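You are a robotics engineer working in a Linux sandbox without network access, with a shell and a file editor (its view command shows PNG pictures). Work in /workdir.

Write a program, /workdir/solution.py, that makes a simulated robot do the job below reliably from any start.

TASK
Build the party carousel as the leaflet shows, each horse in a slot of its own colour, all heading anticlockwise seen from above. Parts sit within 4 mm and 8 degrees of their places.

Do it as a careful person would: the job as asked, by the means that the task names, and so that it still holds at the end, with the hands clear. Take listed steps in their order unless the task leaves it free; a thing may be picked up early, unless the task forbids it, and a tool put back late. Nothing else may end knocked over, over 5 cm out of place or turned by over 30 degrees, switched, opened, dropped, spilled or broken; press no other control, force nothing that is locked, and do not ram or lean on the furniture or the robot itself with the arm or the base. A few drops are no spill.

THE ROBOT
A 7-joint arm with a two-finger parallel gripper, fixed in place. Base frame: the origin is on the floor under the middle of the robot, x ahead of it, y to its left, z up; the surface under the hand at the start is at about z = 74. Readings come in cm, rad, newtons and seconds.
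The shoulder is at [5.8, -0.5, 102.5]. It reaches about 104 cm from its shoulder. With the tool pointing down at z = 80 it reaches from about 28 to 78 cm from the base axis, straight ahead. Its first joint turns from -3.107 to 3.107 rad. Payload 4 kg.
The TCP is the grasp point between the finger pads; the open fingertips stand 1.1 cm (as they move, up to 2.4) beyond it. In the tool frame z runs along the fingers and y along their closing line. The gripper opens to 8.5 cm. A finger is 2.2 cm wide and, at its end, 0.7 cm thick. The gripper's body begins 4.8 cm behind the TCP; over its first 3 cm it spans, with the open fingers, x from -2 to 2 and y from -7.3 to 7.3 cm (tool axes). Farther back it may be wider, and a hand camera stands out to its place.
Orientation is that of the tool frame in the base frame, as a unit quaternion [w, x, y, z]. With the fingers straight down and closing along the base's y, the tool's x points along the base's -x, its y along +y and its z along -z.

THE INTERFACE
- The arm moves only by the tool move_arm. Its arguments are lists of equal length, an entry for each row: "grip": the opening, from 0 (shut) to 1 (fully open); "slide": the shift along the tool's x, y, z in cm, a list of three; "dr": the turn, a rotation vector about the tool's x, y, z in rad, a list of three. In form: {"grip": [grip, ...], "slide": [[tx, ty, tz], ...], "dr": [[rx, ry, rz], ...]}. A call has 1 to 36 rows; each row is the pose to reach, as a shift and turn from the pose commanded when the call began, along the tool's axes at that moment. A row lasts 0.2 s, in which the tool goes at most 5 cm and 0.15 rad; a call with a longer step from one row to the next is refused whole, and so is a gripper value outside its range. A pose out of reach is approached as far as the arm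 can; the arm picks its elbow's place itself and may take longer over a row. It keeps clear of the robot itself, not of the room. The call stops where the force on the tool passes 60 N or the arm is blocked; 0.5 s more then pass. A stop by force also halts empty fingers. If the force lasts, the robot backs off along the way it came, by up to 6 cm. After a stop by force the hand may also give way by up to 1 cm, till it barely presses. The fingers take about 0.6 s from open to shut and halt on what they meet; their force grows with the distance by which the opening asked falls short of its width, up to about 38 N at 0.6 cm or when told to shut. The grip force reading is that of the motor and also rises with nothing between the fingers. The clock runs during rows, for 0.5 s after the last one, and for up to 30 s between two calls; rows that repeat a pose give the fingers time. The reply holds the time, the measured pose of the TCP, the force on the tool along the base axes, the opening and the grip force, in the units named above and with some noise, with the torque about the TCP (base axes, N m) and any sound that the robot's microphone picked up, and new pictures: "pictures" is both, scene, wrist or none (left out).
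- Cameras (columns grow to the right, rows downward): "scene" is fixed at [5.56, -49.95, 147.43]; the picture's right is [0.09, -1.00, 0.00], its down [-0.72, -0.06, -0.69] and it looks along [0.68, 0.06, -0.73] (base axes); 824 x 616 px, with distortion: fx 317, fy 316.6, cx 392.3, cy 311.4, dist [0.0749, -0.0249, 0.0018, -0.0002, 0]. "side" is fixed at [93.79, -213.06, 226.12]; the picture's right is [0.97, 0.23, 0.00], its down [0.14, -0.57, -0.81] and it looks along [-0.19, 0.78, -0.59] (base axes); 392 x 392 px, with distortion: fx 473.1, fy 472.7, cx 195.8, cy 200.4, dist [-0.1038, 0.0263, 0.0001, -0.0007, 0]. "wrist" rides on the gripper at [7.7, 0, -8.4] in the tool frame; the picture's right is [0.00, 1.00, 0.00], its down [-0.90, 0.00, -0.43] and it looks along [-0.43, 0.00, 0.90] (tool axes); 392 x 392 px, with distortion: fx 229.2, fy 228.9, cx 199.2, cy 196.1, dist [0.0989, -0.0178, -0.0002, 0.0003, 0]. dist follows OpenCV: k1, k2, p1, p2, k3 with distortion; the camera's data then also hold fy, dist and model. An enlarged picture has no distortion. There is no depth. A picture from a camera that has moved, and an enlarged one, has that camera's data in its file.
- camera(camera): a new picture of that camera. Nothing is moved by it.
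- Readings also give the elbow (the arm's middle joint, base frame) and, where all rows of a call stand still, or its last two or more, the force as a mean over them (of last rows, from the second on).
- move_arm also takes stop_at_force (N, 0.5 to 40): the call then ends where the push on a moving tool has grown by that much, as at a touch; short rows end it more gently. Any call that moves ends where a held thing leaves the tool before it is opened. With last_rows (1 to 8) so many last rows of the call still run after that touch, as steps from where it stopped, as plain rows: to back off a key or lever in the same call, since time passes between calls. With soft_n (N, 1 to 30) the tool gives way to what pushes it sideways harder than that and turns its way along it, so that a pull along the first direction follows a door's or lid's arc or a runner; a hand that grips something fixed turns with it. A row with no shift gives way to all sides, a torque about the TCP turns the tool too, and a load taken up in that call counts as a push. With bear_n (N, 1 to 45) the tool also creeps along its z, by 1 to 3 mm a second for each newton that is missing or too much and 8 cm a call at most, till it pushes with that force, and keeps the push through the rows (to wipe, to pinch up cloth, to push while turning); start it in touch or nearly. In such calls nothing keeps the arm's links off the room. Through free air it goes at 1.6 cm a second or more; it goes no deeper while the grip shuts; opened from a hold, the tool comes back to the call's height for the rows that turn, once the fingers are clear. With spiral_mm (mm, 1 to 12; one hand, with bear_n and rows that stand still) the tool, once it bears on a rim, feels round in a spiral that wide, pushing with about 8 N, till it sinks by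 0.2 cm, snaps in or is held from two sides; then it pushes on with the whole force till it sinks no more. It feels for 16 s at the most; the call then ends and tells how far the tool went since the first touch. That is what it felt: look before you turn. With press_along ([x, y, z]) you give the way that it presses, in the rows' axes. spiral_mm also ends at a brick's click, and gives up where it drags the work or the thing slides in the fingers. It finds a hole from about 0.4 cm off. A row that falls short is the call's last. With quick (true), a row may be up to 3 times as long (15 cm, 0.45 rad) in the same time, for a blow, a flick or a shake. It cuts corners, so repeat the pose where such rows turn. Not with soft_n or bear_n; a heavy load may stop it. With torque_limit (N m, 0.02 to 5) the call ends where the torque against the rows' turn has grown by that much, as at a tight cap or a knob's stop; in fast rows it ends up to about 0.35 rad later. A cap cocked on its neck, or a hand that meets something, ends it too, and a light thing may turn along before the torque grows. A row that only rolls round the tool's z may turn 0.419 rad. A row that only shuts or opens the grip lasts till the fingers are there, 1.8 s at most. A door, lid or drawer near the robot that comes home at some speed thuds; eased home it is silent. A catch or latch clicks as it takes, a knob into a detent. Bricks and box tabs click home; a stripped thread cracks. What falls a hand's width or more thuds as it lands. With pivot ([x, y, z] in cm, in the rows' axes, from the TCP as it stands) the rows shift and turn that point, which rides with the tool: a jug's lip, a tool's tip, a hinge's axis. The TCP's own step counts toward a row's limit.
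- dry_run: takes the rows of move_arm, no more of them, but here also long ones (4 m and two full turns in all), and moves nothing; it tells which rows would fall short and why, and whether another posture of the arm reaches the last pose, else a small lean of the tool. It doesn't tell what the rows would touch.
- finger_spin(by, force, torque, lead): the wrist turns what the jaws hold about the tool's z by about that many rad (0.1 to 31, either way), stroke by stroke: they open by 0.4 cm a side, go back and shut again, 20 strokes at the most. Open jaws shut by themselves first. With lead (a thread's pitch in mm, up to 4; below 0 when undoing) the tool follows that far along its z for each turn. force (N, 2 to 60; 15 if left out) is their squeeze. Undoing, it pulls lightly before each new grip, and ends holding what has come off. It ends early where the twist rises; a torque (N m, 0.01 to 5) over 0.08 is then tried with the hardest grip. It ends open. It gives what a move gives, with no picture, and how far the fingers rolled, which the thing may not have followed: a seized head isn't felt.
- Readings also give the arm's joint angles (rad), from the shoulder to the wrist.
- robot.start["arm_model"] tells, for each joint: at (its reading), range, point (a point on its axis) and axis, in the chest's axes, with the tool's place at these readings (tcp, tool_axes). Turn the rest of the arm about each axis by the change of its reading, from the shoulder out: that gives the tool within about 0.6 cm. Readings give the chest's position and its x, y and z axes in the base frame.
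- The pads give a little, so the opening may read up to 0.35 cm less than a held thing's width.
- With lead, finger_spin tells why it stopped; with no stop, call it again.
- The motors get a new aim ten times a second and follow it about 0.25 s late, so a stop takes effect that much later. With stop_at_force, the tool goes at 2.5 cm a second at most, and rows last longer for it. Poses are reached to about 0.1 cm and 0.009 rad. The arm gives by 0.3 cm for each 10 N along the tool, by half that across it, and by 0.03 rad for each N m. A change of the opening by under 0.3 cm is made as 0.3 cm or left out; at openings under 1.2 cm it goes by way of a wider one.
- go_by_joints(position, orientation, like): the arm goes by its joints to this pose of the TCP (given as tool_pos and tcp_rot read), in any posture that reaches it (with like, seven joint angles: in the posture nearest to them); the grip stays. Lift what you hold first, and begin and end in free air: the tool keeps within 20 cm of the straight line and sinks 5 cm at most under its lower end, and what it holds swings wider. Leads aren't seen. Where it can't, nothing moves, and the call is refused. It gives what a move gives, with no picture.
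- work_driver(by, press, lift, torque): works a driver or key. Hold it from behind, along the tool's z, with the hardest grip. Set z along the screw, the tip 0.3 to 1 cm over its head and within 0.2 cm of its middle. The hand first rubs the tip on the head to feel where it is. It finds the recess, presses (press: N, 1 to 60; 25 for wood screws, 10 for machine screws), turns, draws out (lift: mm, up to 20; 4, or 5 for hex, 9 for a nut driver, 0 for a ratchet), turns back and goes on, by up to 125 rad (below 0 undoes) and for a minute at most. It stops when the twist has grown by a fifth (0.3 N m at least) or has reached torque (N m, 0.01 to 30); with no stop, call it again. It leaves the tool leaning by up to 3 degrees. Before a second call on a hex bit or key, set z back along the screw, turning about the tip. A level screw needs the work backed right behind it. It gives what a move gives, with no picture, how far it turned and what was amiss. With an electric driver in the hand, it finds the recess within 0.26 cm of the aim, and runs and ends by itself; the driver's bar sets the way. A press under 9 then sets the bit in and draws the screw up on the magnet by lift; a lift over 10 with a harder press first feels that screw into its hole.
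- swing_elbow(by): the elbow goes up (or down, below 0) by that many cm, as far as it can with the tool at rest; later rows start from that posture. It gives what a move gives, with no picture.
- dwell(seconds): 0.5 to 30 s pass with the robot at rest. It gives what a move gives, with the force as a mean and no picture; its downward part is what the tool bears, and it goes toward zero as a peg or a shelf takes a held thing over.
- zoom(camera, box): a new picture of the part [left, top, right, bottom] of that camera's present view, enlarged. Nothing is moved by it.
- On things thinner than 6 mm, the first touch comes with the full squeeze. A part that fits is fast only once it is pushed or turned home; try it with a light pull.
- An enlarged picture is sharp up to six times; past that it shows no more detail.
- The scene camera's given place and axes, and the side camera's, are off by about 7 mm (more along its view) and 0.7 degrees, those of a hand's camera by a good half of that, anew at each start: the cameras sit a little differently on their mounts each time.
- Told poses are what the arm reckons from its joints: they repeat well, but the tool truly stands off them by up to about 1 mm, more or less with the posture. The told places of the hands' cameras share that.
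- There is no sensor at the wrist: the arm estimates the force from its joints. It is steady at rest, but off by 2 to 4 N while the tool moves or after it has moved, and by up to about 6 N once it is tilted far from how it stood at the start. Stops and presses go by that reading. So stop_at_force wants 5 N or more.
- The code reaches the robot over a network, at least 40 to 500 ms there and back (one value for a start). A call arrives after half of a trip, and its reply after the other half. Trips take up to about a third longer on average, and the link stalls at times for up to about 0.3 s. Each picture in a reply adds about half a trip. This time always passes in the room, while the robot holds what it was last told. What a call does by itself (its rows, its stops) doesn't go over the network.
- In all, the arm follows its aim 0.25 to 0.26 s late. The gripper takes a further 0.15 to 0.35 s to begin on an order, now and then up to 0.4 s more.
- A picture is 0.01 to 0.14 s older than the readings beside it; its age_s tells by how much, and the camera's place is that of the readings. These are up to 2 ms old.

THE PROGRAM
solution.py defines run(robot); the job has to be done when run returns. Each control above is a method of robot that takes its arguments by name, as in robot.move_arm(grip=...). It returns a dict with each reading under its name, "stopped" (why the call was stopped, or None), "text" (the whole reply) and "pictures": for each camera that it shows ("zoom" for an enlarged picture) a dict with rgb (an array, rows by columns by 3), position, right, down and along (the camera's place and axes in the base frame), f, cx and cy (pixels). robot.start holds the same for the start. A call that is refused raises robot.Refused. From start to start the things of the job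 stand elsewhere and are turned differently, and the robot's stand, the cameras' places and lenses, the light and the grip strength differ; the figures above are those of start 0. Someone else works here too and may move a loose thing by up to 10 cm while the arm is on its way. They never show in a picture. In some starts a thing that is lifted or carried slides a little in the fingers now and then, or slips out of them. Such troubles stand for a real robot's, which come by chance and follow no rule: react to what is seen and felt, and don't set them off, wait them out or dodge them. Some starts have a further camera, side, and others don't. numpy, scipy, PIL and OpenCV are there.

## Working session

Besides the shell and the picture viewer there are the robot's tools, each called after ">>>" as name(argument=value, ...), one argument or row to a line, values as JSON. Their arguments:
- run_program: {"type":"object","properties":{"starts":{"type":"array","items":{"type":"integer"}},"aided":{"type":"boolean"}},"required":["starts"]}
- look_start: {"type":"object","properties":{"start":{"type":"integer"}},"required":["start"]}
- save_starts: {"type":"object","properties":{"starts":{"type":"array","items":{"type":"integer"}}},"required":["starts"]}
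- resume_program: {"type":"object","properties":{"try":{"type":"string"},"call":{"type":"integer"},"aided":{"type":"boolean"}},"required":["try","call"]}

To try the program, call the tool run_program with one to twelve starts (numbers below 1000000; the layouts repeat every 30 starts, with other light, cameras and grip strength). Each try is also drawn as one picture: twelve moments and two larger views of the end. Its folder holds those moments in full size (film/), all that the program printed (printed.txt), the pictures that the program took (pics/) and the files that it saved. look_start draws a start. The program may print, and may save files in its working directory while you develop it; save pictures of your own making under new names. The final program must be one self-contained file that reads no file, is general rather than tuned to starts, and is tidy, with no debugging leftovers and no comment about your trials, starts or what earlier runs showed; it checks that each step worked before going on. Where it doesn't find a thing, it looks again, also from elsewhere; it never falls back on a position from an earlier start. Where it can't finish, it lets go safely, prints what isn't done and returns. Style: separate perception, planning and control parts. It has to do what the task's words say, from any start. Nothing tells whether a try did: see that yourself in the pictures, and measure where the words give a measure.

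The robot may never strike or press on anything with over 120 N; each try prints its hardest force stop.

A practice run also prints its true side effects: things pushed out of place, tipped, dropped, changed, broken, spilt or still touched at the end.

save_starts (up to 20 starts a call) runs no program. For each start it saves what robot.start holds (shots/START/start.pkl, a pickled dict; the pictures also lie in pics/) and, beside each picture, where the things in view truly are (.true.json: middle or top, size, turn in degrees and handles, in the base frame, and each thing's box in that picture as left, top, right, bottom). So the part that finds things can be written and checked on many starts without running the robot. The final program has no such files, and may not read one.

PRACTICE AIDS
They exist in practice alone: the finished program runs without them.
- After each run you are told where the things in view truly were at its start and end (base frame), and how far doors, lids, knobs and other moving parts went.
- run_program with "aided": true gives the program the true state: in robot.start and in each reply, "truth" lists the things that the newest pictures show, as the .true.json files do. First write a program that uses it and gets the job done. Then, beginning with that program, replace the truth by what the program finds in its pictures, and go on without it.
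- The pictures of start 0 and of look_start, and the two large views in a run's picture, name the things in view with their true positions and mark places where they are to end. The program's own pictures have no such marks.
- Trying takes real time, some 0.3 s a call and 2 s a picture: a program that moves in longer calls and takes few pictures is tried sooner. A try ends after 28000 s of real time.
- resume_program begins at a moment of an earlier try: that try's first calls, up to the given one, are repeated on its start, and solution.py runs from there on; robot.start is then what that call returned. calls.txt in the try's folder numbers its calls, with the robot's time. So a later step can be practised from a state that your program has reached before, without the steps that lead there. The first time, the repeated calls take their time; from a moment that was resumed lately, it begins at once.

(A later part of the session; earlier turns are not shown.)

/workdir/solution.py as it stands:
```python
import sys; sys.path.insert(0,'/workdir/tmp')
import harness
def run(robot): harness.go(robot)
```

```bash
cd /workdir && cat dev/p6_planner.py dev/p7_control.py
```

```text
# =============================================================================
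# Planning: grasps, places and routes clear of all that is known
# =============================================================================

BACK_OFF = 7.0    # how far behind a grasp, along the fingers, the hand stops to look
HOVER = 2.5       # how far above the mouth of its seat a part stops to be looked at
ROOMY = 2.5       # a clearance that needs no improving
SPREADS = {1.8: 0.0, 1.1: 0.6, 0.6: 1.5}    # by how much the fingers open beyond a part, and the cost of it
NO_LOAD = np.zeros((0, 4))

# tool: the tool's pose in the part's frame. opening: that of the fingers as they come and go.
Grasp = namedtuple("Grasp", "tool hold opening cost")


class Goal:
    """Where a part is to go: onto a support and that deep into it, or else onto the table.

    options: its possible poses in the support's frame, each with how much less it is liked.
    """

    def __init__(self, options, support=None, depth=0.0):
        self.options, self.support, self.depth = options, support, depth

    def place(self, option):
        return option if self.support is None else self.support.pose @ option


def backed_off(pose, distance=BACK_OFF):
    return pose @ frame((0, 0, -distance))


def tilt_of(tool):
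    return np.pi - lean_of(tool)


@functools.cache
def pad_settings(hold, lowest, tilt):
    """Tool poses at a tilt with the pads on a hold and their lowest corner at a height, the firmest first."""
    rotation = upright_tool(0) @ turn([0, tilt, 0])
    face = np.array([(x, 0, z) for x in np.linspace(-0.5, 0.5, 5) * hold.breadth
                     for z in np.linspace(hold.low, hold.high, 25)])
    settings = []
    for side in np.linspace(-2.4, 2.4, 49):
        tip = np.array([side, 0, lowest + 1.1 * abs(np.sin(tilt))])
        x, _, z = ((face - tip) @ rotation).T
        inside = np.clip(np.minimum(1.1 - np.abs(x), np.minimum(-z, 3.6 + z)), 0, 0.8)
        firmness = np.sqrt(inside / 0.8).mean() * (hold.high - hold.low) * (1 - 0.01 * abs(side))
        if firmness > (0.15 if hold.breadth else 0.3):
            settings.append((firmness, backed_off(frame(tip, rotation), fingertip(hold.width))))
    return sorted(settings, key=lambda setting: -setting[0])


def grasps(kind, pose, upright_after):
    """The ways to take a part as it rests, the best first."""
    lying = lean_of(pose) > 0.5
    options = []
    for hold in kind.holds:
        closings, heights, tilts = hold.closings, [hold.low], np.arange(-8, 9) * np.pi / 24
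        if lying:
            level = np.arctan2(pose[2, 1], pose[2, 0]) + QUARTER
            closings = closings or [level + half + lean for half in (0, np.pi) for lean in (0, -0.2, 0.2, -0.4, 0.4)]
            heights = np.arange(hold.low - (0 if upright_after else 1.0), hold.high - 0.7, 0.5)
            tilts = np.arange(-13, 14) * np.pi / (24 if upright_after else 18)
        for closing, tilt in itertools.product(closings or np.arange(24) * np.pi / 12, tilts):
            about = frame(yaw=closing - QUARTER)
            attitude = pose @ about @ frame(rotation=upright_tool(0) @ turn([0, tilt, 0]))
            if abs(attitude[2, 1]) > 0.72 or tilt_of(attitude) > 1.1:
                continue
            cost = (hold.cost + tilt_of(attitude) + (abs(tilt) if upright_after else tilt_of(attitude))
                    + 2 * abs(attitude[2, 1]))
            tips = oblong(1.1, hold.width / 2 + 1, fingertip(hold.width))
            for lowest in heights:
                for firmness, tool in pad_settings(hold, lowest, tilt):
                    if apply(pose @ about @ tool, tips)[:, 2].min() > TABLE_TOP + 0.12:
                        options += [Grasp(about @ tool, hold, hold.width + spread, cost + extra + 0.5 / firmness)
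                                    for spread, extra in SPREADS.items()]
                        break
    return sorted(options, key=lambda grasp: grasp.cost)


def own_cost(kind, grasp):
    """What speaks against a grasp because the hand comes near the rest of the part."""
    skin = apply(inverse(grasp.tool), kind.skin)
    jutting = skin[(np.abs(skin[:, 1]) > grasp.hold.width / 2 + 0.06) | (skin[:, 2] < -2.5)]
    balls = np.concatenate([moved_beads(frame((0, 0, -back)), hand_beads(grasp.opening)) for back in (0, 1.5, 3)]
                           + [hand_beads(grasp.hold.width)])
    clearance = Obstacles([jutting]).clearance(balls)
    return np.inf if clearance < 0.1 else 0.1 / (clearance + 0.2) * (kind is FLAG)


def seat_goal(kind, support, *seats):
    """The goal of a part in any of some seats. Canopy and flag are best turned as the leaflet draws them."""
    options = []
    for seat in seats:
        turns, dislike = seat.turns or 24, 0.0
        if kind.turns and not seat.turns:
            drawn, dislike = max(kind.turns, 2), 3.0
            offset = yaw_of(support.root.pose) - yaw_of(support.pose)
            options += [(seat.pose @ frame(yaw=offset + k * 2 * np.pi / drawn), 0.0) for k in range(drawn)]
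        options += [(seat.pose @ frame(yaw=k * 2 * np.pi / turns), dislike) for k in range(turns)]
    return Goal(options, support, seats[0].depth)


class Obstacles:
    """The surfaces of some things, for asking how far balls stay from them."""

    def __init__(self, points):
        self.tree = cKDTree(np.concatenate([*points, [[0, 0, -1e3]]]), balanced_tree=False, compact_nodes=False)

    def clearance(self, balls):
        least = ROOMY
        for group, bound in ((balls[balls[:, 3] <= 1], 1), (balls[balls[:, 3] > 1], 5.5)):
            distances = self.tree.query(group[:, :3], distance_upper_bound=bound + ROOMY)[0]
            least = (distances - group[:, 3]).min(initial=least)
        return least


class Planner:
    """Chooses grasps and routes among the things that are known, leaving out the one being handled."""

    def __init__(self, kinematics, tabletop, handled=None):
        self.kinematics, self.tabletop = kinematics, tabletop
        self.things = [thing for thing in tabletop.things if thing is not handled]
        self.obstacles = Obstacles([thing.skin for thing in self.things])
        self.neighbours = functools.cache(
            lambda support: Obstacles([thing.skin for thing in self.things if thing is not support]))
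        corners = tabletop.edge.points[tabletop.edge.vertices]
        self.fence = ConvexHull(np.concatenate([corners, (circle(25, 0, 8) + kinematics.shoulder)[:, :2]]))

    def headroom(self, balls):
        """How far balls stay above the table, and off the walls that may stand round it."""
        return (np.minimum(balls[:, 2] - TABLE_TOP, 6 - beyond(self.fence, balls)) - balls[:, 3]).min()

    def room(self, poses, opening, load=NO_LOAD):
        """The least clearance of the robot and its load at some tool poses."""
        balls = np.concatenate([part for pose in poses
                                for part in (self.kinematics.links(pose, opening), moved_beads(pose, load))])
        return min(self.obstacles.clearance(balls), self.headroom(balls))

    def hand_cost(self, tool, grasp, support, lift, allowance, leeway=0.0):
        """What speaks against having the hand here, coming and going both along its fingers and upward.

        With leeway, the hand may stop that much short, and the joints may go a little past their bounds.
        """
        tool = shifted(tool, UP * leeway)
        poses = [tool, backed_off(tool, 3), backed_off(tool), *[shifted(tool, UP * lift * k / 3) for k in (1, 2, 3)]]
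        slack = min(self.kinematics.slack(pose) for pose in (poses[0], poses[2], poses[5])) + leeway / 4
        cost = 3 * max(0.3 - slack, 0)
        if slack < 0 or cost >= allowance or self.obstacles.clearance(moved_beads(tool, hand_beads(grasp.opening))) < 0.12:
            return np.inf
        balls = np.concatenate([self.kinematics.links(pose, grasp.opening) for pose in poses]
                               + [moved_beads(tool, hand_beads(grasp.hold.width))])
        if self.headroom(balls) < 0.08 or self.obstacles.clearance(balls) < 0.12:
            return np.inf
        return cost + 0.3 / (self.neighbours(support).clearance(balls) + 0.1) - 0.3 / (ROOMY + 0.1)

    def roll_cost(self, start, end):
        return 0.04 * abs(self.kinematics.stance(start)[3] - self.kinematics.stance(end)[3])

    def choose_place(self, grasp, start, goal, allowance=np.inf, leeway=0.0):
        """The best of a goal's options for a held part, with its cost; or None."""
        best, tools = None, [goal.place(option) @ grasp.tool for option, _ in goal.options]
        costs = [dislike + self.roll_cost(start, tool) for tool, (_, dislike) in zip(tools, goal.options)]
        for k in np.argsort(costs):
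            if costs[k] >= allowance:
                break
            cost = costs[k] + self.hand_cost(tools[k], grasp, goal.support, goal.depth + HOVER,
                                             allowance - costs[k], leeway)
            if cost < allowance:
                best, allowance = (goal.options[k][0], cost), cost - 0.05
        return best

    def choose_grasp(self, thing, start, goal):
        """The best grasp that serves to take a thing and to bring it to its goal, or None."""
        best, allowance = None, 9.0
        for grasp in grasps(thing.kind, thing.pose, lean_of(goal.options[0][0]) < 0.5):
            if grasp.cost >= allowance:
                break
            tool = thing.pose @ grasp.tool
            cost = grasp.cost + self.roll_cost(start, tool) + sum(gap(tool, other)[1] < 0.6 for other in thing.shunned)
            cost += self.hand_cost(tool, grasp, thing.support, 4, allowance - cost)
            cost += own_cost(thing.kind, grasp) if cost < allowance else 0
            place = self.choose_place(grasp, tool, goal, allowance - cost) if cost < allowance else None
            if place:
                best, allowance = grasp, cost + place[1] - 0.03
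        return best

    def parking(self, thing, pose):
        """Poses on free stretches of the table, in easy reach, in which a thing rests as it does in a pose."""
        spots = self.tabletop.spots(3, 9)
        distances = np.linalg.norm((spots - self.kinematics.shoulder)[:, :2], axis=1)
        room = cKDTree(np.concatenate([other.skin[:, :2] for other in self.things])).query(spots[:, :2])[0]
        costs = (0.2 * np.abs(distances - 50) - np.minimum(room, thing.kind.mesh.radius + 12)
                 + 0.05 * np.linalg.norm(spots - thing.middle, axis=1))
        rest = max(thing.kind.rests, key=lambda rest: rest[2, :3] @ pose[2, :3])
        places = []
        for _ in range(2):
            best = costs.argmin()
            if room[best] > thing.kind.mesh.radius + 1.5:
                places += [frame(spots[best], yaw=k * np.pi / 4) @ rest for k in range(8)]
            costs[np.linalg.norm(spots - spots[best], axis=1) < 12] = np.inf
        return places

    def stabling(self, thing):
        """A list with the goal of a horse in the rack, if there is a stall for it."""
        for rack in self.tabletop.of_kind(RACK) if thing.kind in HORSES.values() else ():
            free = [stall for stall in STALLS
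                    if all(gap(other.pose, rack.pose @ stall.pose)[0] > 1 for other in self.things)]
            if free:
                return [seat_goal(thing.kind, rack, *free)]
        return []

    def detours(self, thing, start, goal):
        """Goals from which a part that can't go straight to its own could be taken there."""
        if thing.support is None:
            yield from self.stabling(thing)
        places = self.parking(thing, thing.pose)
        handy = [place for place in places[:8] if self.choose_grasp(Thing(thing.kind, place), start, goal)]
        for chosen in filter(None, (handy, places)):
            yield Goal([(place, 0.0) for place in chosen])

    def refuges(self, thing, pose):
        """Goals at which a held part, taken from a pose, can be got rid of."""
        places = self.parking(thing, pose)
        return self.stabling(thing) + [Goal([(place, 0.0) for place in places])] * bool(places)

    def showings(self, grasp, start, view):
        """Tool poses over the table that turn a held part's underside to a fixed camera, the best first."""
        eye, options = view.pose[:3, 3], []
        for bearing, distance, height in itertools.product(np.arange(-1.2, 1.3, 0.3), (36, 46, 56, 66), (18, 26, 34)):
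            foot = self.kinematics.shoulder * [1, 1, 0] + turn(UP * bearing) @ [distance, 0, TABLE_TOP + height]
            if beyond(self.fence, foot[None])[0] > -6 or not view.shows(view.project(foot), 40):
                continue
            sight = unit(eye - foot)
            for slant, side in itertools.product((0.5, 0.8), (-0.6, 0, 0.6)):
                down = turn(UP * side) @ turn(unit(np.cross(UP, sight)) * slant) @ sight
                across = unit(np.cross(UP, down))
                for roll in np.arange(12) * np.pi / 6:
                    tool = frame(foot, np.c_[across, np.cross(across, down), -down] @ turn(UP * roll)) @ grasp.tool
                    slack = self.kinematics.slack(tool)
                    if slack > 0.06:
                        options.append((tilt_of(tool) + 1.5 * np.arccos(down @ sight) + 0.01 * gap(start, tool)[0]
                                        + 0.02 * np.linalg.norm(eye - foot) + 0.2 / slack, tool))
        chosen = []
        for _, tool in sorted(options, key=lambda option: option[0]):
            if all(gap(tool, other)[0] > 7 for other in chosen) and self.room([tool], grasp.opening) >= ROOMY:
                chosen.append(tool)
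                yield tool

    def route(self, start, end, opening, load=NO_LOAD, floor=TABLE_TOP):
        """Legs from one tool pose to another: up, across and down, as low as is safe. None if there is no way."""
        kinematics = self.kinematics

        def room(poses):
            return self.room(poses, opening, load)

        def passable(poses):
            angles = np.array([kinematics.posture(pose) for pose in poses])
            return (min(map(kinematics.slack, poses[1:])) > min(kinematics.slack(start), 0) - 0.1
                    and np.abs(np.diff(angles[:, [4, 6]], axis=0)).max() < 0.9)

        rising, sinking = room([start]), room([end])
        direct = kinematics.sweep(start, end)
        if len(direct) < 4 and room(direct) > min(rising, sinking) - 0.2 and passable(direct):
            return [direct]
        heights = np.arange(max(start[2, 3], end[2, 3], floor), TABLE_TOP + 55, 3)
        for leaning, height in itertools.product((0.0, 0.5), heights):
            first, last = (kinematics.within_reach(shifted(pose, UP * (height - pose[2, 3])), leaning)
                           for pose in (start, end))
            up, across, down = (kinematics.sweep(*ends) for ends in ((start, first), (first, last), (last, end)))
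            if not passable(across):
                across = kinematics.swing(first, last)
            if (all(map(passable, (up, across, down))) and room(across) > ROOMY - 0.1
                    and room(up) > min(rising, 0.5 * rising, 1) - 0.1
                    and room(down) > min(sinking, 0.5 * sinking, 1) - 0.1):
                return [leg for leg in (up, across, down) if max(gap(leg[0], leg[-1])) > 0.005] or [direct]
        return None


# =============================================================================
# Control
# =============================================================================

class Setback(Exception):
    """A step went wrong in a way that another attempt may put right."""


class Arm:
    """Moves the tool and the fingers, and keeps the latest readings."""

    def __init__(self, robot):
        self.robot = robot
        self.reading = robot.start
        self.kinematics = Kinematics(robot.start)
        self.aim = self.pose
        self.grip = WIDEST

    @property
    def pose(self):
        return frame(self.reading["tool_pos"], Rotation.from_quat(np.roll(self.reading["tcp_rot"], -1)).as_matrix())

    @property
    def opening(self):
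        return float(np.clip(self.reading["opening"], 0, WIDEST))

    @property
    def force(self):
        return np.array(self.reading.get("mean force", self.reading["force"]))

    def links(self):
        return self.kinematics.links(self.pose, self.opening, np.array(self.reading["elbow"]))

    def run_rows(self, poses, **options):
        """Goes through one pose a row. Tells whether it got to the end."""
        for first in range(0, len(poses), 36):
            batch = poses[first:first + 36]
            steps = [inverse(self.aim) @ pose for pose in batch]
            self.reading = self.robot.move_arm(grip=[self.grip / WIDEST] * len(steps),
                                               slide=[step[:3, 3].tolist() for step in steps],
                                               dr=[turn_vector(step[:3, :3]).tolist() for step in steps], **options)
            distance, angle = gap(self.pose, batch[-1])
            if self.reading["stopped"] or distance > 0.9 or angle > 0.06:
                self.aim = self.pose
                return False
            self.aim = batch[-1]
        return True

    def travel(self, legs, step=4.0):
        """Follows the legs of a route, each a list of poses, and comes to rest."""
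        rows = [row for leg in legs for row in paced(leg, step)]
        if not self.run_rows(rows + rows[-1:]):
            raise Setback("the arm did not get where it was sent")

    def move(self, pose, step=2.5):
        self.travel([[self.aim, pose]], step)

    def biased(self, pose):
        """What to aim at for a pose nearby, given how far the tool stands off its present aim."""
        return shifted(pose, self.aim[:3, 3] - self.pose[:3, 3])

    def steer(self, pose, tolerance, point=(0, 0, 0)):
        """Moves to a pose nearby and takes out, bit by bit, what error is left at a point of the tool frame."""
        aim = self.biased(pose)
        for _ in range(5):
            error = apply(pose, point) - apply(self.pose, point)
            if np.linalg.norm(error * [1, 1, 0.5]) < tolerance and gap(self.pose, pose)[1] < 0.015:
                break
            self.move(aim, 1.5)
            aim = shifted(self.aim, 0.6 * np.clip(apply(pose, point) - apply(self.pose, point), -0.5, 0.5))

    def lift_elbow(self):
        if self.reading["elbow"][2] < self.kinematics.elbow(self.pose)[2] - 1.5:
            self.reading = self.robot.swing_elbow(by=30)

    def feel(self, pose, step, force):
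        """Moves straight to a pose unless it meets a push. Tells whether it got there."""
        return self.run_rows(paced([self.aim, pose], step) + [pose] * 2, stop_at_force=force)

        self.grip = float(np.clip(opening, 0, WIDEST))
        self.run_rows([self.aim] * 3)

    def settle_posture(self, pose):
        """Goes to a pose by the joints, with the elbow up."""
        quaternion = np.roll(Rotation.from_matrix(pose[:3, :3]).as_quat(), 1)
        self.reading = self.robot.go_by_joints(position=pose[:3, 3].tolist(), orientation=quaternion.tolist(),
                                               like=self.kinematics.posture(pose).tolist())
        self.aim = self.pose


class Cameras:
    """Takes pictures and turns them into views."""

    def __init__(self, robot, arm):
        self.robot, self.arm = robot, arm
        self.mounts = {"wrist": Mount([0.4, 0.4, 0.6, 0.008, 0.008, 0.008]),
                       "scene": Mount([0.7, 0.7, 1.1, 0.013, 0.013, 0.013])}
        self.first = {name: self.view(name, robot.start["pictures"][name]) for name in self.mounts}
        self.first_tool = arm.pose

    def view(self, name, picture):
        return View(picture, self.mounts[name], self.arm.links())

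    def shoot(self, name):
        return self.view(name, self.robot.camera(camera=name)["pictures"][name])

    def close_up(self, name, point, radius):
        """A list with the enlarged view of a ball; empty where the camera doesn't face it."""
        lens = self.first[name]
        if name == "wrist":
            point = apply(self.first_tool @ inverse(self.arm.pose), point)
        pixel = lens.project(point)
        if not lens.shows(pixel, 0):
            return []
        half = np.clip(radius / lens.pixel_size(point) * lens.size / lens.size.min(), lens.size / 14, lens.size / 2 - 1)
        middle = np.clip(pixel, half, lens.size - half)
        box = [int(edge) for edge in (*(middle - half), *(middle + half))]
        return [self.view(name, self.robot.zoom(camera=name, box=box)["pictures"]["zoom"])]
```

```bash
cd /workdir && cat dev/p8_scout.py dev/p9_job.py; cat tmp/harness.py tmp/build.py tmp/n.py
```

```text
# =============================================================================
# The job: looking round
# =============================================================================

LOOKOUT_HEIGHT = TABLE_TOP + 36


class Scout:
    """Carries the hand's camera about, finds the things and keeps their poses up to date."""

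    def __init__(self, arm, cameras, tabletop):
        self.arm, self.cameras, self.tabletop = arm, cameras, tabletop
        self.kinematics = arm.kinematics

    def lookout(self, point, roll, height=LOOKOUT_HEIGHT):
        tool = upright_tool(self.kinematics.bearing(point) + roll)
        return self.kinematics.within_reach(frame((point[0], point[1], height), tool))

    def go(self, pose):
        """Takes the empty hand to a pose, over the top of any part that may have been moved into its way."""
        legs = Planner(self.kinematics, self.tabletop).route(self.arm.aim, pose, self.arm.grip, floor=TABLE_TOP + 19)
        if legs is None:
            raise Setback("no clear way for the hand")
        self.arm.travel(legs)

    def find_base(self):
        """Finds the base, if need be from several places, and brings the hand above it."""
        self.arm.move(shifted(self.arm.aim, UP * max(LOOKOUT_HEIGHT - self.arm.aim[2, 3], 0.5)))
        views = [self.cameras.first["scene"]]
        for bearing in (0, -0.6, 0.6, None):
            for view in views:
                self.tabletop.seek([view], [BASE], 0.3)
            if self.tabletop.things:
                self.arm.settle_posture(self.lookout(self.tabletop.things[0].middle, 0.6))
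                return self.tabletop.things[0]
            if bearing is not None:
                self.arm.settle_posture(self.lookout(turn(UP * bearing) @ [42, 0, 0], 0.6))
                views = [self.cameras.shoot("wrist"), self.cameras.shoot("scene")]
        raise Setback("the base is nowhere to be seen")

    def survey(self):
        """Finds all things, and works out from them how the cameras truly sit."""
        tabletop, wrist, scene = self.tabletop, self.cameras.mounts["wrist"], self.cameras.mounts["scene"]
        tabletop.things.clear()
        centre = self.find_base().middle
        above = []
        for roll in (0.6, 2.2, 3.8, 5.4):
            self.arm.travel([self.kinematics.sweep(self.arm.aim, self.lookout(centre, roll))])
            above.append(self.cameras.shoot("wrist"))
        aside = [self.cameras.shoot("scene")]
        tabletop.things.clear()
        tabletop.seek(above[-1:], [BASE], 0.3)
        if not tabletop.things:
            raise Setback("the base is not where it seemed to be")
        base = tabletop.things[0]
        wrist.balance(above, base.pose)
        scene.balance(aside, base.pose)
        base.pose = refined(above, BASE, base.pose, [], 1.0, 0.05, [wrist]).pose
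        tabletop.trace_edge(above + aside)
        tabletop.seek(above, [DECK, RACK, CANOPY, HOLDER], 0.45)
        self.align_wrist(above, tabletop.things)
        self.align_scene(aside, (3, 2, 1, 0.5, 0.3))
        tabletop.take_stock(above + aside)
        self.search(STOCK, lookouts=4)
        close = []
        for roll, tilt in ((4.7, 0.35), (3.1, 0), (1.2, -0.35)):
            tool = upright_tool(self.kinematics.bearing(base.middle) + roll) @ turn([0, tilt, 0])
            pose = backed_off(frame(base.middle, tool), 12)
            if Planner(self.kinematics, tabletop).room([pose], WIDEST) < 2 or self.kinematics.slack(pose) < 0:
                pose = self.lookout(base.middle, roll, TABLE_TOP + 21)
            self.go(pose)
            close.append(self.cameras.shoot("wrist"))
        if not self.follow(base, close[-1:]):
            self.align_wrist(above + close, [base])
        self.review(aside[0])

    def align_wrist(self, views, things):
        guesses = [seated_guess(thing, 2) for thing in things]
        fit(views, guesses, self.tabletop.bodies(things), mounts=[self.cameras.mounts["wrist"]])
        for thing, guess in zip(things, guesses):
            self.tabletop.relocate(thing, guess.pose)

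    def align_scene(self, views, reaches):
        guesses = [Guess(*thing.body, []) for thing in self.tabletop.things]
        fit(views, guesses, [], reaches, [self.cameras.mounts["scene"]])

    def search(self, kinds, near=None, lookouts=10):
        """Looks from one place after another till nothing of these kinds is lacking."""
        if near is None:
            spots = self.tabletop.spots(22, 4)
            middle = self.tabletop.things[0].middle
            places = [(spot, roll) for spot, roll in zip(spots, itertools.cycle((0.6, 5.6)))]
            places.sort(key=lambda place: abs(np.linalg.norm(place[0] - middle) - 30))
        else:
            places = [(near, roll, TABLE_TOP + 27) for roll in (0.6, 2.2, 3.8, 5.4)]
        views = []
        for place in places[:lookouts]:
            if not self.tabletop.lacking(kinds):
                return
            pose = self.lookout(*place)
            if Planner(self.kinematics, self.tabletop).room([pose], WIDEST) < ROOMY:
                pose = self.lookout(*place[:2])
            self.arm.grip = WIDEST
            try:
                self.go(pose)
            except Setback:
                continue
            views = views[-3:] + [self.cameras.shoot("wrist")]
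            self.tabletop.trace_edge(views[-1:])
            self.tabletop.take_stock(views + [self.cameras.shoot("scene")])

    def find_lost(self):
        """Looks for what is no longer where it was: first near there, then all over the table."""
        while self.tabletop.lost:
            thing = self.tabletop.lost.pop()
            self.search([thing.kind], thing.middle)
            self.search([thing.kind])
            NOTE("found", thing, *[other.pose for other in self.tabletop.of_kind(thing.kind)])

    def follow(self, root, views):
        """Refits a thing that bears others, wherever nearby it now stands. Tells whether it had been moved."""
        whole, others = self.tabletop.whole(root), self.tabletop.bodies(self.tabletop.borne_by(root))
        guess = refined(views, whole.kind, root.pose, others, 0.3, 0.04)
        if guess.agreement < 0.35 and guess.count > 60:
            spots = grid(root.pose[:2, 3] - 13, root.pose[:2, 3] + 13, 0.6).reshape(-1, 3)
            for _, pose in likely_poses(views, whole.kind, np.eye(4), spots, [], 4):
                rival = refined(views, whole.kind, pose, others, 0.8, 0.2)
                guess = rival if rival.agreement > max(guess.agreement + 0.1, 0.3) else guess
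        moved = gap(guess.pose, root.pose)[0] > 0.4
        NOTE("follow", root, guess, root.pose, guess.pose)
        if guess.agreement > 0.25:
            self.tabletop.relocate(root, guess.pose)
        return moved

    def review(self, scene, views=()):
        """Checks in a scene view that all still stands where it stood. Tells whether anything had moved."""
        tabletop, moved = self.tabletop, False
        for thing in [thing for thing in tabletop.things if thing.support is None]:
            guess = refined([scene], thing.kind, thing.pose, tabletop.bodies([thing]), 0.4, 0.05)
            if guess.count < max(25, 0.6 * thing.extent):
                continue
            if guess.agreement > 0.4 * thing.clarity and gap(guess.pose, thing.pose)[0] < 1.5:
                thing.clarity, thing.extent = max(thing.clarity, guess.agreement), max(thing.extent, guess.count)
            elif thing.kind in (BASE, LEAFLET):
                moved |= self.follow(thing, [scene, *views])
            elif thing.clarity > 0.4:
                NOTE("gone", thing, guess, thing.clarity)
                tabletop.forget(thing)
                moved = True
        if moved:
            tabletop.take_stock([scene, *views])
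        return moved

    def inspect(self, thing, views):
        """Refits a part that the hand is about to take. Tells whether it is there."""
        others = [other for other in self.tabletop.things if other is not thing]
        bodies = [other.body for other in others]
        poses = [thing.pose]
        if thing.kind.turns == 1 and lean_of(thing.pose) < 0.3:
            turns = 2 if thing.support else 12
            poses = [thing.pose @ frame(yaw=k * 2 * np.pi / turns) for k in range(turns)]
        guess = max((refined(views, thing.kind, pose, bodies, 0.5, 0.15) for pose in poses),
                    key=lambda guess: guess.agreement)
        NOTE("inspect", thing, guess)
        if guess.agreement < 0.35:
            return False
        thing.pose = guess.pose
        return True

    def still_there(self, part):
        """Has a last look at a part just before the fingers go round it."""
        guess = refined([self.cameras.shoot("wrist")], part.kind, part.pose, self.tabletop.bodies([part]), 0.2, 0.05)
        NOTE("last", part, guess)
        if guess.agreement < 0.3 or gap(guess.pose, part.pose)[0] > 0.5:
            return False
        part.pose = guess.pose
        return True

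    def confirm(self, part):
        """Has a close look at a part before the hand, and at the whole table."""
        views = [self.cameras.shoot("wrist")]
        if not self.inspect(part, views):
            self.tabletop.forget(part.support if part.support and part.support.kind is RACK else part)
        scene = self.cameras.shoot("scene")
        self.review(scene, views)
        if part not in self.tabletop.things:
            self.tabletop.take_stock(views + [scene])
            raise Setback(f"the {part.kind.name} was not where it had been")

    def check_placed(self, part, support):
        """Looks whether a part that was let go sits where it was put, and notes where it is."""
        tabletop, view = self.tabletop, self.cameras.shoot("wrist")
        if support is None:
            placed_well = self.inspect(part, [view])
        else:
            root, members = support.root, tabletop.borne_by(support.root)
            freedoms = spreads((0.2, 0.2, 0.15), 0.03, 0.06 if part.kind.turns else 0)
            guess, under = Guess(*part.body, freedoms, part.pose[:3, 3]), seated_guess(tabletop.whole(root))
            fit([view], [guess, under], tabletop.bodies([part, *members]), count=400)
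            place = under.pose @ inverse(root.pose) @ part.pose
            tabletop.relocate(root, under.pose)
            NOTE("seated", part, guess, under, (inverse(place) @ guess.pose))
            distance, angle = gap(guess.pose, place)
            placed_well, part.pose = guess.agreement > 0.25, guess.pose
            if placed_well and (distance > 0.35 or angle > 0.12):
                return False
            part.pose, part.support = place @ frame(yaw=yaw_of(inverse(place) @ guess.pose)), support
        if not placed_well:
            tabletop.forget(part)
        return placed_well


# =============================================================================
# The job: taking parts and seating them
# =============================================================================

# The leaflet's steps: a part, what it goes on and where.
STEPS = [(COLUMN, BASE, COLUMN_SEAT),
         *[(HORSES[colour], BASE, slot) for slot, colour in zip(SLOTS, SLOT_COLOURS)],
         (DECK, COLUMN, DECK_SEAT),
         *[(JAR, DECK, ring) for ring in RINGS[::2] + RINGS[1::2]],
         (POST, COLUMN, POST_SEAT), (CANOPY, POST, CANOPY_SEAT), (FLAG, CANOPY, FLAG_SEAT)]

# Where to try a part that meets the rim of its seat: shifts along x and y, and a turn.
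FEELERS = [(0, 0, 0), (0, 0, 0), (0.13, 0, 0.05), (-0.13, 0, -0.05), (0, 0.13, 0.1), (0, -0.13, -0.1)]


def centred(hold, grasp):
    """A part's pose in the tool frame once the pads have drawn it into line with the planned grasp."""
    planned = inverse(grasp.tool)
    swing = turn_vector(hold[:3, :3] @ planned[:3, :3].T)[1]
    pinch = np.array([0, 0, fingertip(grasp.hold.width) - 0.8])
    shift = (apply(hold @ grasp.tool, pinch) - pinch) * [1, 0, 1]
    return nudged(planned, np.array([*shift, 0, swing, 0]), pinch)


class Builder:
    """Takes one part after another and puts it into its seat."""

    def __init__(self, robot):
        self.arm = Arm(robot)
        self.kinematics = self.arm.kinematics
        self.cameras = Cameras(robot, self.arm)
        self.tabletop = Tabletop()
        self.scout = Scout(self.arm, self.cameras, self.tabletop)
        self.held = self.grasp = self.origin = None

    def planner(self, handled):
        return Planner(self.kinematics, self.tabletop, handled)

    def loose(self, kind):
        """The parts of a kind that are not on the carousel yet, those nearest to the shoulder first."""
        parts = [thing for thing in self.tabletop.of_kind(kind) if thing.root.kind is not BASE]
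        return sorted(parts, key=lambda thing: np.linalg.norm(thing.middle - self.kinematics.shoulder))

    def approach(self, part, goal):
        """Brings the open hand before a part and has a close look. Gives the grasp to take it by, or None."""
        grasp = None
        for looks in range(4):
            grasp = self.planner(part).choose_grasp(part, self.arm.aim, goal)
            if grasp is None:
                break
            before = backed_off(part.pose @ grasp.tool)
            self.arm.grip = grasp.opening
            if looks and close(self.arm.aim, before):
                break
            self.scout.go(before)
            self.arm.lift_elbow()
            self.scout.confirm(part)
        return grasp

    def take(self, part, grasp):
        """Closes the fingers on a part that the hand stands before, and lifts it clear."""
        tool, width = part.pose @ grasp.tool, grasp.hold.width
        tolerance = 0.06 * (grasp.opening - width)
        self.arm.steer(backed_off(tool, 4.5), 2 * tolerance)
        if not self.scout.still_there(part):
            self.arm.move(backed_off(self.arm.aim, 3))
            raise Setback(f"the {part.kind.name} has moved")
        tool = part.pose @ grasp.tool
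        part.shunned.append(tool)
        if not self.arm.feel(self.arm.biased(tool), 0.5, 8):
            self.arm.move(backed_off(self.arm.aim))
            raise Setback(f"the fingers met something beside the {part.kind.name}")
        self.arm.steer(tool, tolerance)
        hold = inverse(self.arm.pose) @ part.pose
        self.arm.set_grip(0)
        NOTE("grip", part, self.arm.opening, part.pose, tool)
        self.held, self.grasp, self.origin = part, grasp._replace(tool=inverse(centred(hold, grasp))), part.pose
        if not width - 0.35 < self.arm.opening < width + 0.25:
            self.let_go()
            raise Setback(f"the fingers did not close properly on the {part.kind.name}")
        lift = 2.0 if part.support is None else 3.0
        part.support, part.clarity, part.extent, part.shunned = None, 0.0, 0, []
        self.arm.feel(shifted(self.arm.aim, UP * lift), 0.5, 20)
        self.check_hold()

    def fetch(self, kind, goal):
        """Gets a part of a kind into the hand, so held that it can go to its goal."""
        if not self.loose(kind):
            self.scout.search([kind])
        for part in self.loose(kind):
            grasp = self.approach(part, goal)
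            if grasp:
                return self.take(part, grasp)
        for part in self.loose(kind):
            for detour in self.planner(part).detours(part, self.arm.aim, goal):
                grasp = self.approach(part, detour)
                if grasp:
                    self.take(part, grasp)
                    self.deliver(detour)
                    raise Setback(f"the {kind.name} first had to be put where it can be taken")
        raise Setback(f"no {kind.name} can be taken")

    def let_go(self):
        self.arm.set_grip(self.grasp.opening)
        self.held = None
        self.arm.move(backed_off(self.arm.aim), 1.5)

    def check_hold(self):
        """Notes where the held part is now, or that it has left the fingers."""
        part = self.held
        part.pose = self.arm.pose @ inverse(self.grasp.tool)
        if self.arm.opening < self.grasp.hold.width - 0.4:
            NOTE("dropped", part, part.pose, self.arm.opening)
            self.held = None
            self.tabletop.forget(part)
            raise Setback(f"the {part.kind.name} slipped out of the fingers")

    def carry(self, pose):
        """Brings the held part to a pose."""
        skin = apply(inverse(self.grasp.tool), self.held.kind.skin)
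        load = np.c_[skin, np.full(len(skin), 0.2)][::len(skin) // 300 + 1]
        legs = self.planner(self.held).route(self.arm.aim, pose @ self.grasp.tool, self.grasp.hold.width, load)
        if legs is None:
            raise Setback(f"no clear way for the {self.held.kind.name}")
        try:
            self.arm.travel(legs, 3.0)
        finally:
            self.check_hold()

    def measure(self, support):
        """Fits the held part and what it is to go on to views that show both."""
        tabletop, part, tool = self.tabletop, self.held, self.arm.pose
        self.check_hold()
        wrist, *aside = views = [self.cameras.shoot("wrist"), *self.cameras.close_up("scene", part.pose[:3, 3], 11)]
        mounts = [view.loosen(0.3) for view in aside]
        if support and part.kind in (DECK, CANOPY):
            support = support.support
        members, fits = tabletop.borne_by(support) if support else [], []
        for swings in ((0,), (-0.48, -0.32, -0.16, -0.08, 0.08, 0.16, 0.32, 0.48)):
            pose = slipped_pose(wrist, part.kind, part.pose, tool, swings, tabletop.bodies([part]))
            guesses = [held_guess(part.kind, pose, tool, self.grasp.hold.closings is None)]
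            guesses += [seated_guess(tabletop.whole(support))] if support else []
            fit(views, guesses, tabletop.bodies([part, *members]), (0.35, 0.2, 0.1, 0.05), mounts, 400)
            fits.append((guesses[0].agreement - 0.08 * len(fits), guesses))
            if guesses[0].agreement > 0.42:
                break
        held, *under = max(fits, key=lambda one: one[0])[1]
        NOTE("measure", part, held, *under, (held.pose - part.pose)[:3, 3], gap(held.pose, part.pose)[1] * 57.3)
        if held.agreement < 0.25:
            raise Setback(f"the {part.kind.name} could not be made out in the hand")
        self.grasp, part.pose = self.grasp._replace(tool=inverse(held.pose) @ tool), held.pose
        for guess in under:
            if guess.agreement > 0.25:
                tabletop.relocate(support, guess.pose)
            elif guess.count > 60:
                self.scout.follow(support.root, [wrist, self.cameras.shoot("scene")])

    def find_hole(self):
        """Shows the post's underside to the scene camera and notes how its square hole is turned."""
        showings = self.planner(self.held).showings(self.grasp, self.arm.aim, self.cameras.first["scene"])
        for tool in itertools.islice(showings, 4):
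            self.carry(tool @ inverse(self.grasp.tool))
            for view in self.cameras.close_up("scene", self.held.pose[:3, 3], 5):
                guess = held_guess(POST, self.held.pose, self.arm.pose, True)
                fit([view], [guess], [], (1.5, 0.8, 0.4, 0.2, 0.1, 0.05), [view.loosen(0.6)])
                angle, plainness = hole_turn(view, guess.pose)
                NOTE("hole", self.held, guess, angle * 57.3, plainness)
                if guess.agreement > 0.3 and plainness > 0.4:
                    self.grasp = self.grasp._replace(tool=frame(yaw=-angle) @ self.grasp.tool)
                    return
        raise Setback("the hole under the post could not be made out")

    def hover(self, goal):
        """Brings the held part over its goal and sees how it lies in the fingers. Gives the option to put it at."""
        part = self.held
        for looks in range(4):
            choice = self.planner(part).choose_place(self.grasp, self.arm.aim, goal, leeway=0.4)
            if choice is None:
                break
            over = shifted(goal.place(choice[0]), UP * (goal.depth + HOVER))
            if looks and close(part.pose, over):
                return choice[0]
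            self.carry(over)
            self.arm.lift_elbow()
            self.measure(goal.support)
        raise Setback(f"no room for the hand where the {part.kind.name} is to go")

    def lower(self, goal, option):
        """Lines the held part up and lowers it home, feeling for the way in where it meets a rim."""
        part = self.held
        for x, y, yaw in FEELERS:
            self.arm.steer(shifted(goal.place(option), UP * (goal.depth + 0.5)) @ self.grasp.tool, 0.15)
            self.measure(goal.support)
            place = goal.place(option) @ frame((x, y, 0), yaw=yaw * (part.kind is POST))
            over = shifted(place, UP * (goal.depth + 0.25))
            self.arm.steer(over @ self.grasp.tool, 0.04, inverse(self.grasp.tool)[:3, 3])
            NOTE("before", part, place, self.arm.pose @ inverse(self.grasp.tool))
            self.arm.feel(shifted(self.arm.aim, -UP * (goal.depth + 0.4)), 0.2, 8)
            self.check_hold()
            NOTE("after", part, place, part.pose)
            if part.pose[2, 3] - place[2, 3] < np.clip(0.4 * goal.depth, 0.35, 0.55):
                return
            self.arm.move(shifted(self.arm.aim, UP * (over[2, 3] + 0.35 - part.pose[2, 3])), 0.5)
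        raise Setback(f"the {part.kind.name} does not go home")

    def deliver(self, goal):
        """Puts the held part at a goal, lets go and checks how it sits. Gives the part."""
        part, option = self.held, self.hover(goal)
        self.lower(goal, option)
        part.pose = goal.place(option)
        self.let_go()
        if not self.scout.check_placed(part, goal.support):
            raise Setback(f"the {part.kind.name} does not sit properly")
        return part

    def put_aside(self):
        """Gets rid of the held part: at a safe place, or failing that on whatever lies below it."""
        for goal in self.planner(self.held).refuges(self.held, self.origin):
            try:
                self.deliver(goal)
            except Setback:
                pass
            if self.held is None:
                return
        part = self.held
        self.arm.feel(shifted(self.arm.aim, UP * (TABLE_TOP - 1 - part.skin[:, 2].min())), 0.5, 6)
        self.let_go()
        self.tabletop.forget(part)

    def persist(self, step, *arguments):
        """Has several goes at a step, if need be, with the hand free at the start of each."""
        for goes_left in reversed(range(7)):
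            try:
                return step(*arguments)
            except (Setback, self.arm.robot.Refused) as setback:
                print(f"Setback: {setback}.")
                if self.held:
                    self.put_aside()
                if not goes_left:
                    raise

    def install(self, kind, support, seat):
        """Gets a part of a kind into a seat. Gives the part."""
        goal = seat_goal(kind, support, seat)
        self.scout.find_lost()
        self.fetch(kind, goal)
        if kind is POST:
            self.find_hole()
        return self.deliver(goal)

    def withdraw(self):
        """Takes the hand up and away from the carousel."""
        above = shifted(self.arm.aim, UP * max(LOOKOUT_HEIGHT - self.arm.aim[2, 3], 3))
        self.arm.feel(self.kinematics.within_reach(above, 0.5), 1.5, 15)

    def build(self):
        """Goes through the leaflet. Gives the steps that are not done."""
        steps = list(STEPS)
        try:
            self.persist(self.scout.survey)
            NOTE("stock", None, *[kind.name for kind in self.tabletop.lacking()])
            built = {BASE: self.tabletop.things[0]}
            while steps:
                kind, support, seat = steps[0]
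                built[kind] = self.persist(self.install, kind, built[support], seat)
                steps.pop(0)
        except (Setback, self.arm.robot.Refused):
            pass
        self.withdraw()
        return steps


def run(robot):
    undone = Builder(robot).build()
    if undone:
        print("Not done:", ", ".join(f"{kind.name} on the {support.name}" for kind, support, _ in undone) + ".")
    else:
        print("The carousel is built.")
"""dev harness: logs calls, prints notes"""
import sys,pickle,time,traceback; sys.path.insert(0,'/workdir/tmp')
import lib
from lib import *
np.set_printoptions(precision=2,suppress=True,linewidth=200)
class Proxy:
    def __init__(s,robot,logf):
        s._r=robot; s.start=robot.start; s.Refused=robot.Refused; s._f=logf; s.n=0; s.last=robot.start; s.truth={}
        pickle.dump(('start',{},robot.start),logf)
    def __getattr__(s,name):
        def call(**kw):
            r=getattr(s._r,name)(**kw); s.n+=1
            pickle.dump((name,kw,r),s._f); s._f.flush()
            if 'tool_pos' in r: s.last=r
            if r.get('stopped'): note('STOP',None,str(r['stopped'])[:90],np.array(r['force']))
            return r
        return call
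ROBOT=None; OUT=None
def fmt(x):
    if isinstance(x,Guess): return '<%.2f n%d %s>'%(x.agreement,x.count,(x.amounts@x.freedoms*[1,1,1,57.3,57.3,57.3]).round(2) if len(x.amounts) else '')
    if isinstance(x,np.ndarray) and x.shape==(4,4): return '%s%s'%(x[:3,3].round(2),(turn_vector(x[:3,:3])*57.3).round(1))
    if isinstance(x,(float,np.floating)): return '%.2f'%x
    return str(x)
def note(tag,thing,*a):
    OUT.write(' '.join(['#%d t%.0f c%.0f'%(ROBOT.n,ROBOT.last['t'],time.process_time()),tag,thing.kind.name if thing else '']+[fmt(x) for x in a])+'\n'); OUT.flush()
lib.NOTE=note
def go(robot,main=None):
    global ROBOT,OUT
    OUT=open('notes.txt','w'); ROBOT=Proxy(robot,open('log.pkl','wb'))
    lib.print=lambda *a:(note('PRINT',None,*a),print(*a))
    try: (main or lib.run)(ROBOT)
    except Exception: note('EXC',None,traceback.format_exc()); print(traceback.format_exc()[-700:])
"""joins the parts into one file, without the NOTE lines"""
import glob,re,sys
src=''.join(open(f).read() for f in sorted(glob.glob('/workdir/dev/p*.py')))
src=re.sub(r'^ *NOTE\(.*\n','',src,flags=re.M); src=re.sub(r'\n{4,}','\n\n\n',src)
compile(src,'s','exec'); open(sys.argv[1] if len(sys.argv)>1 else '/workdir/solution.py','w').write(src)
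print(len(src.split('\n')),'lines; long:',[i+1 for i,l in enumerate(src.split('\n')) if len(l)>120])
"""summary of the notes of a run: only what is unusual"""
import sys,glob,re
for d in sorted(glob.glob('/workdir/runs/%s*'%sys.argv[1])):
    try: L=open(d+'/notes.txt').read().split('\n')
    except FileNotFoundError: continue
    print('==',d.split('/')[-1],'seated',sum(' seated ' in l for l in L),'lowerings',sum(' before ' in l for l in L),[l for l in L if l.startswith('#')][-1].split(' ')[:3])
    for l in L:
        a=[float(x) for x in re.findall(r'<(\d\.\d\d) n',l)]; w=l.split(' ')
        if len(w)<4 or not l.startswith('#'): continue
        odd=w[3] in('STOP','gone','found','PRINT','EXC','dropped') or (w[3]=='stock' and len(l.split())>4) or (a and a[0]<0.42)
        if w[3]=='follow' and int(w[0][1:])>30: odd=True
        if w[3]=='measure':
            v=[float(x) for x in re.findall(r'\[([^\]]*)\]',l)[-1].split()]
            odd|=max(map(abs,v[:3]))>0.35 or float(w[-1])>4 or (len(a)>1 and a[1]<0.35)
        l=l.replace('the force on the tool changed by as much as was asked; the commanded','force').replace(' 0. 0. 0.]',']')
        if odd: print('  ',re.sub(r' +',' ',l)[:200])
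```

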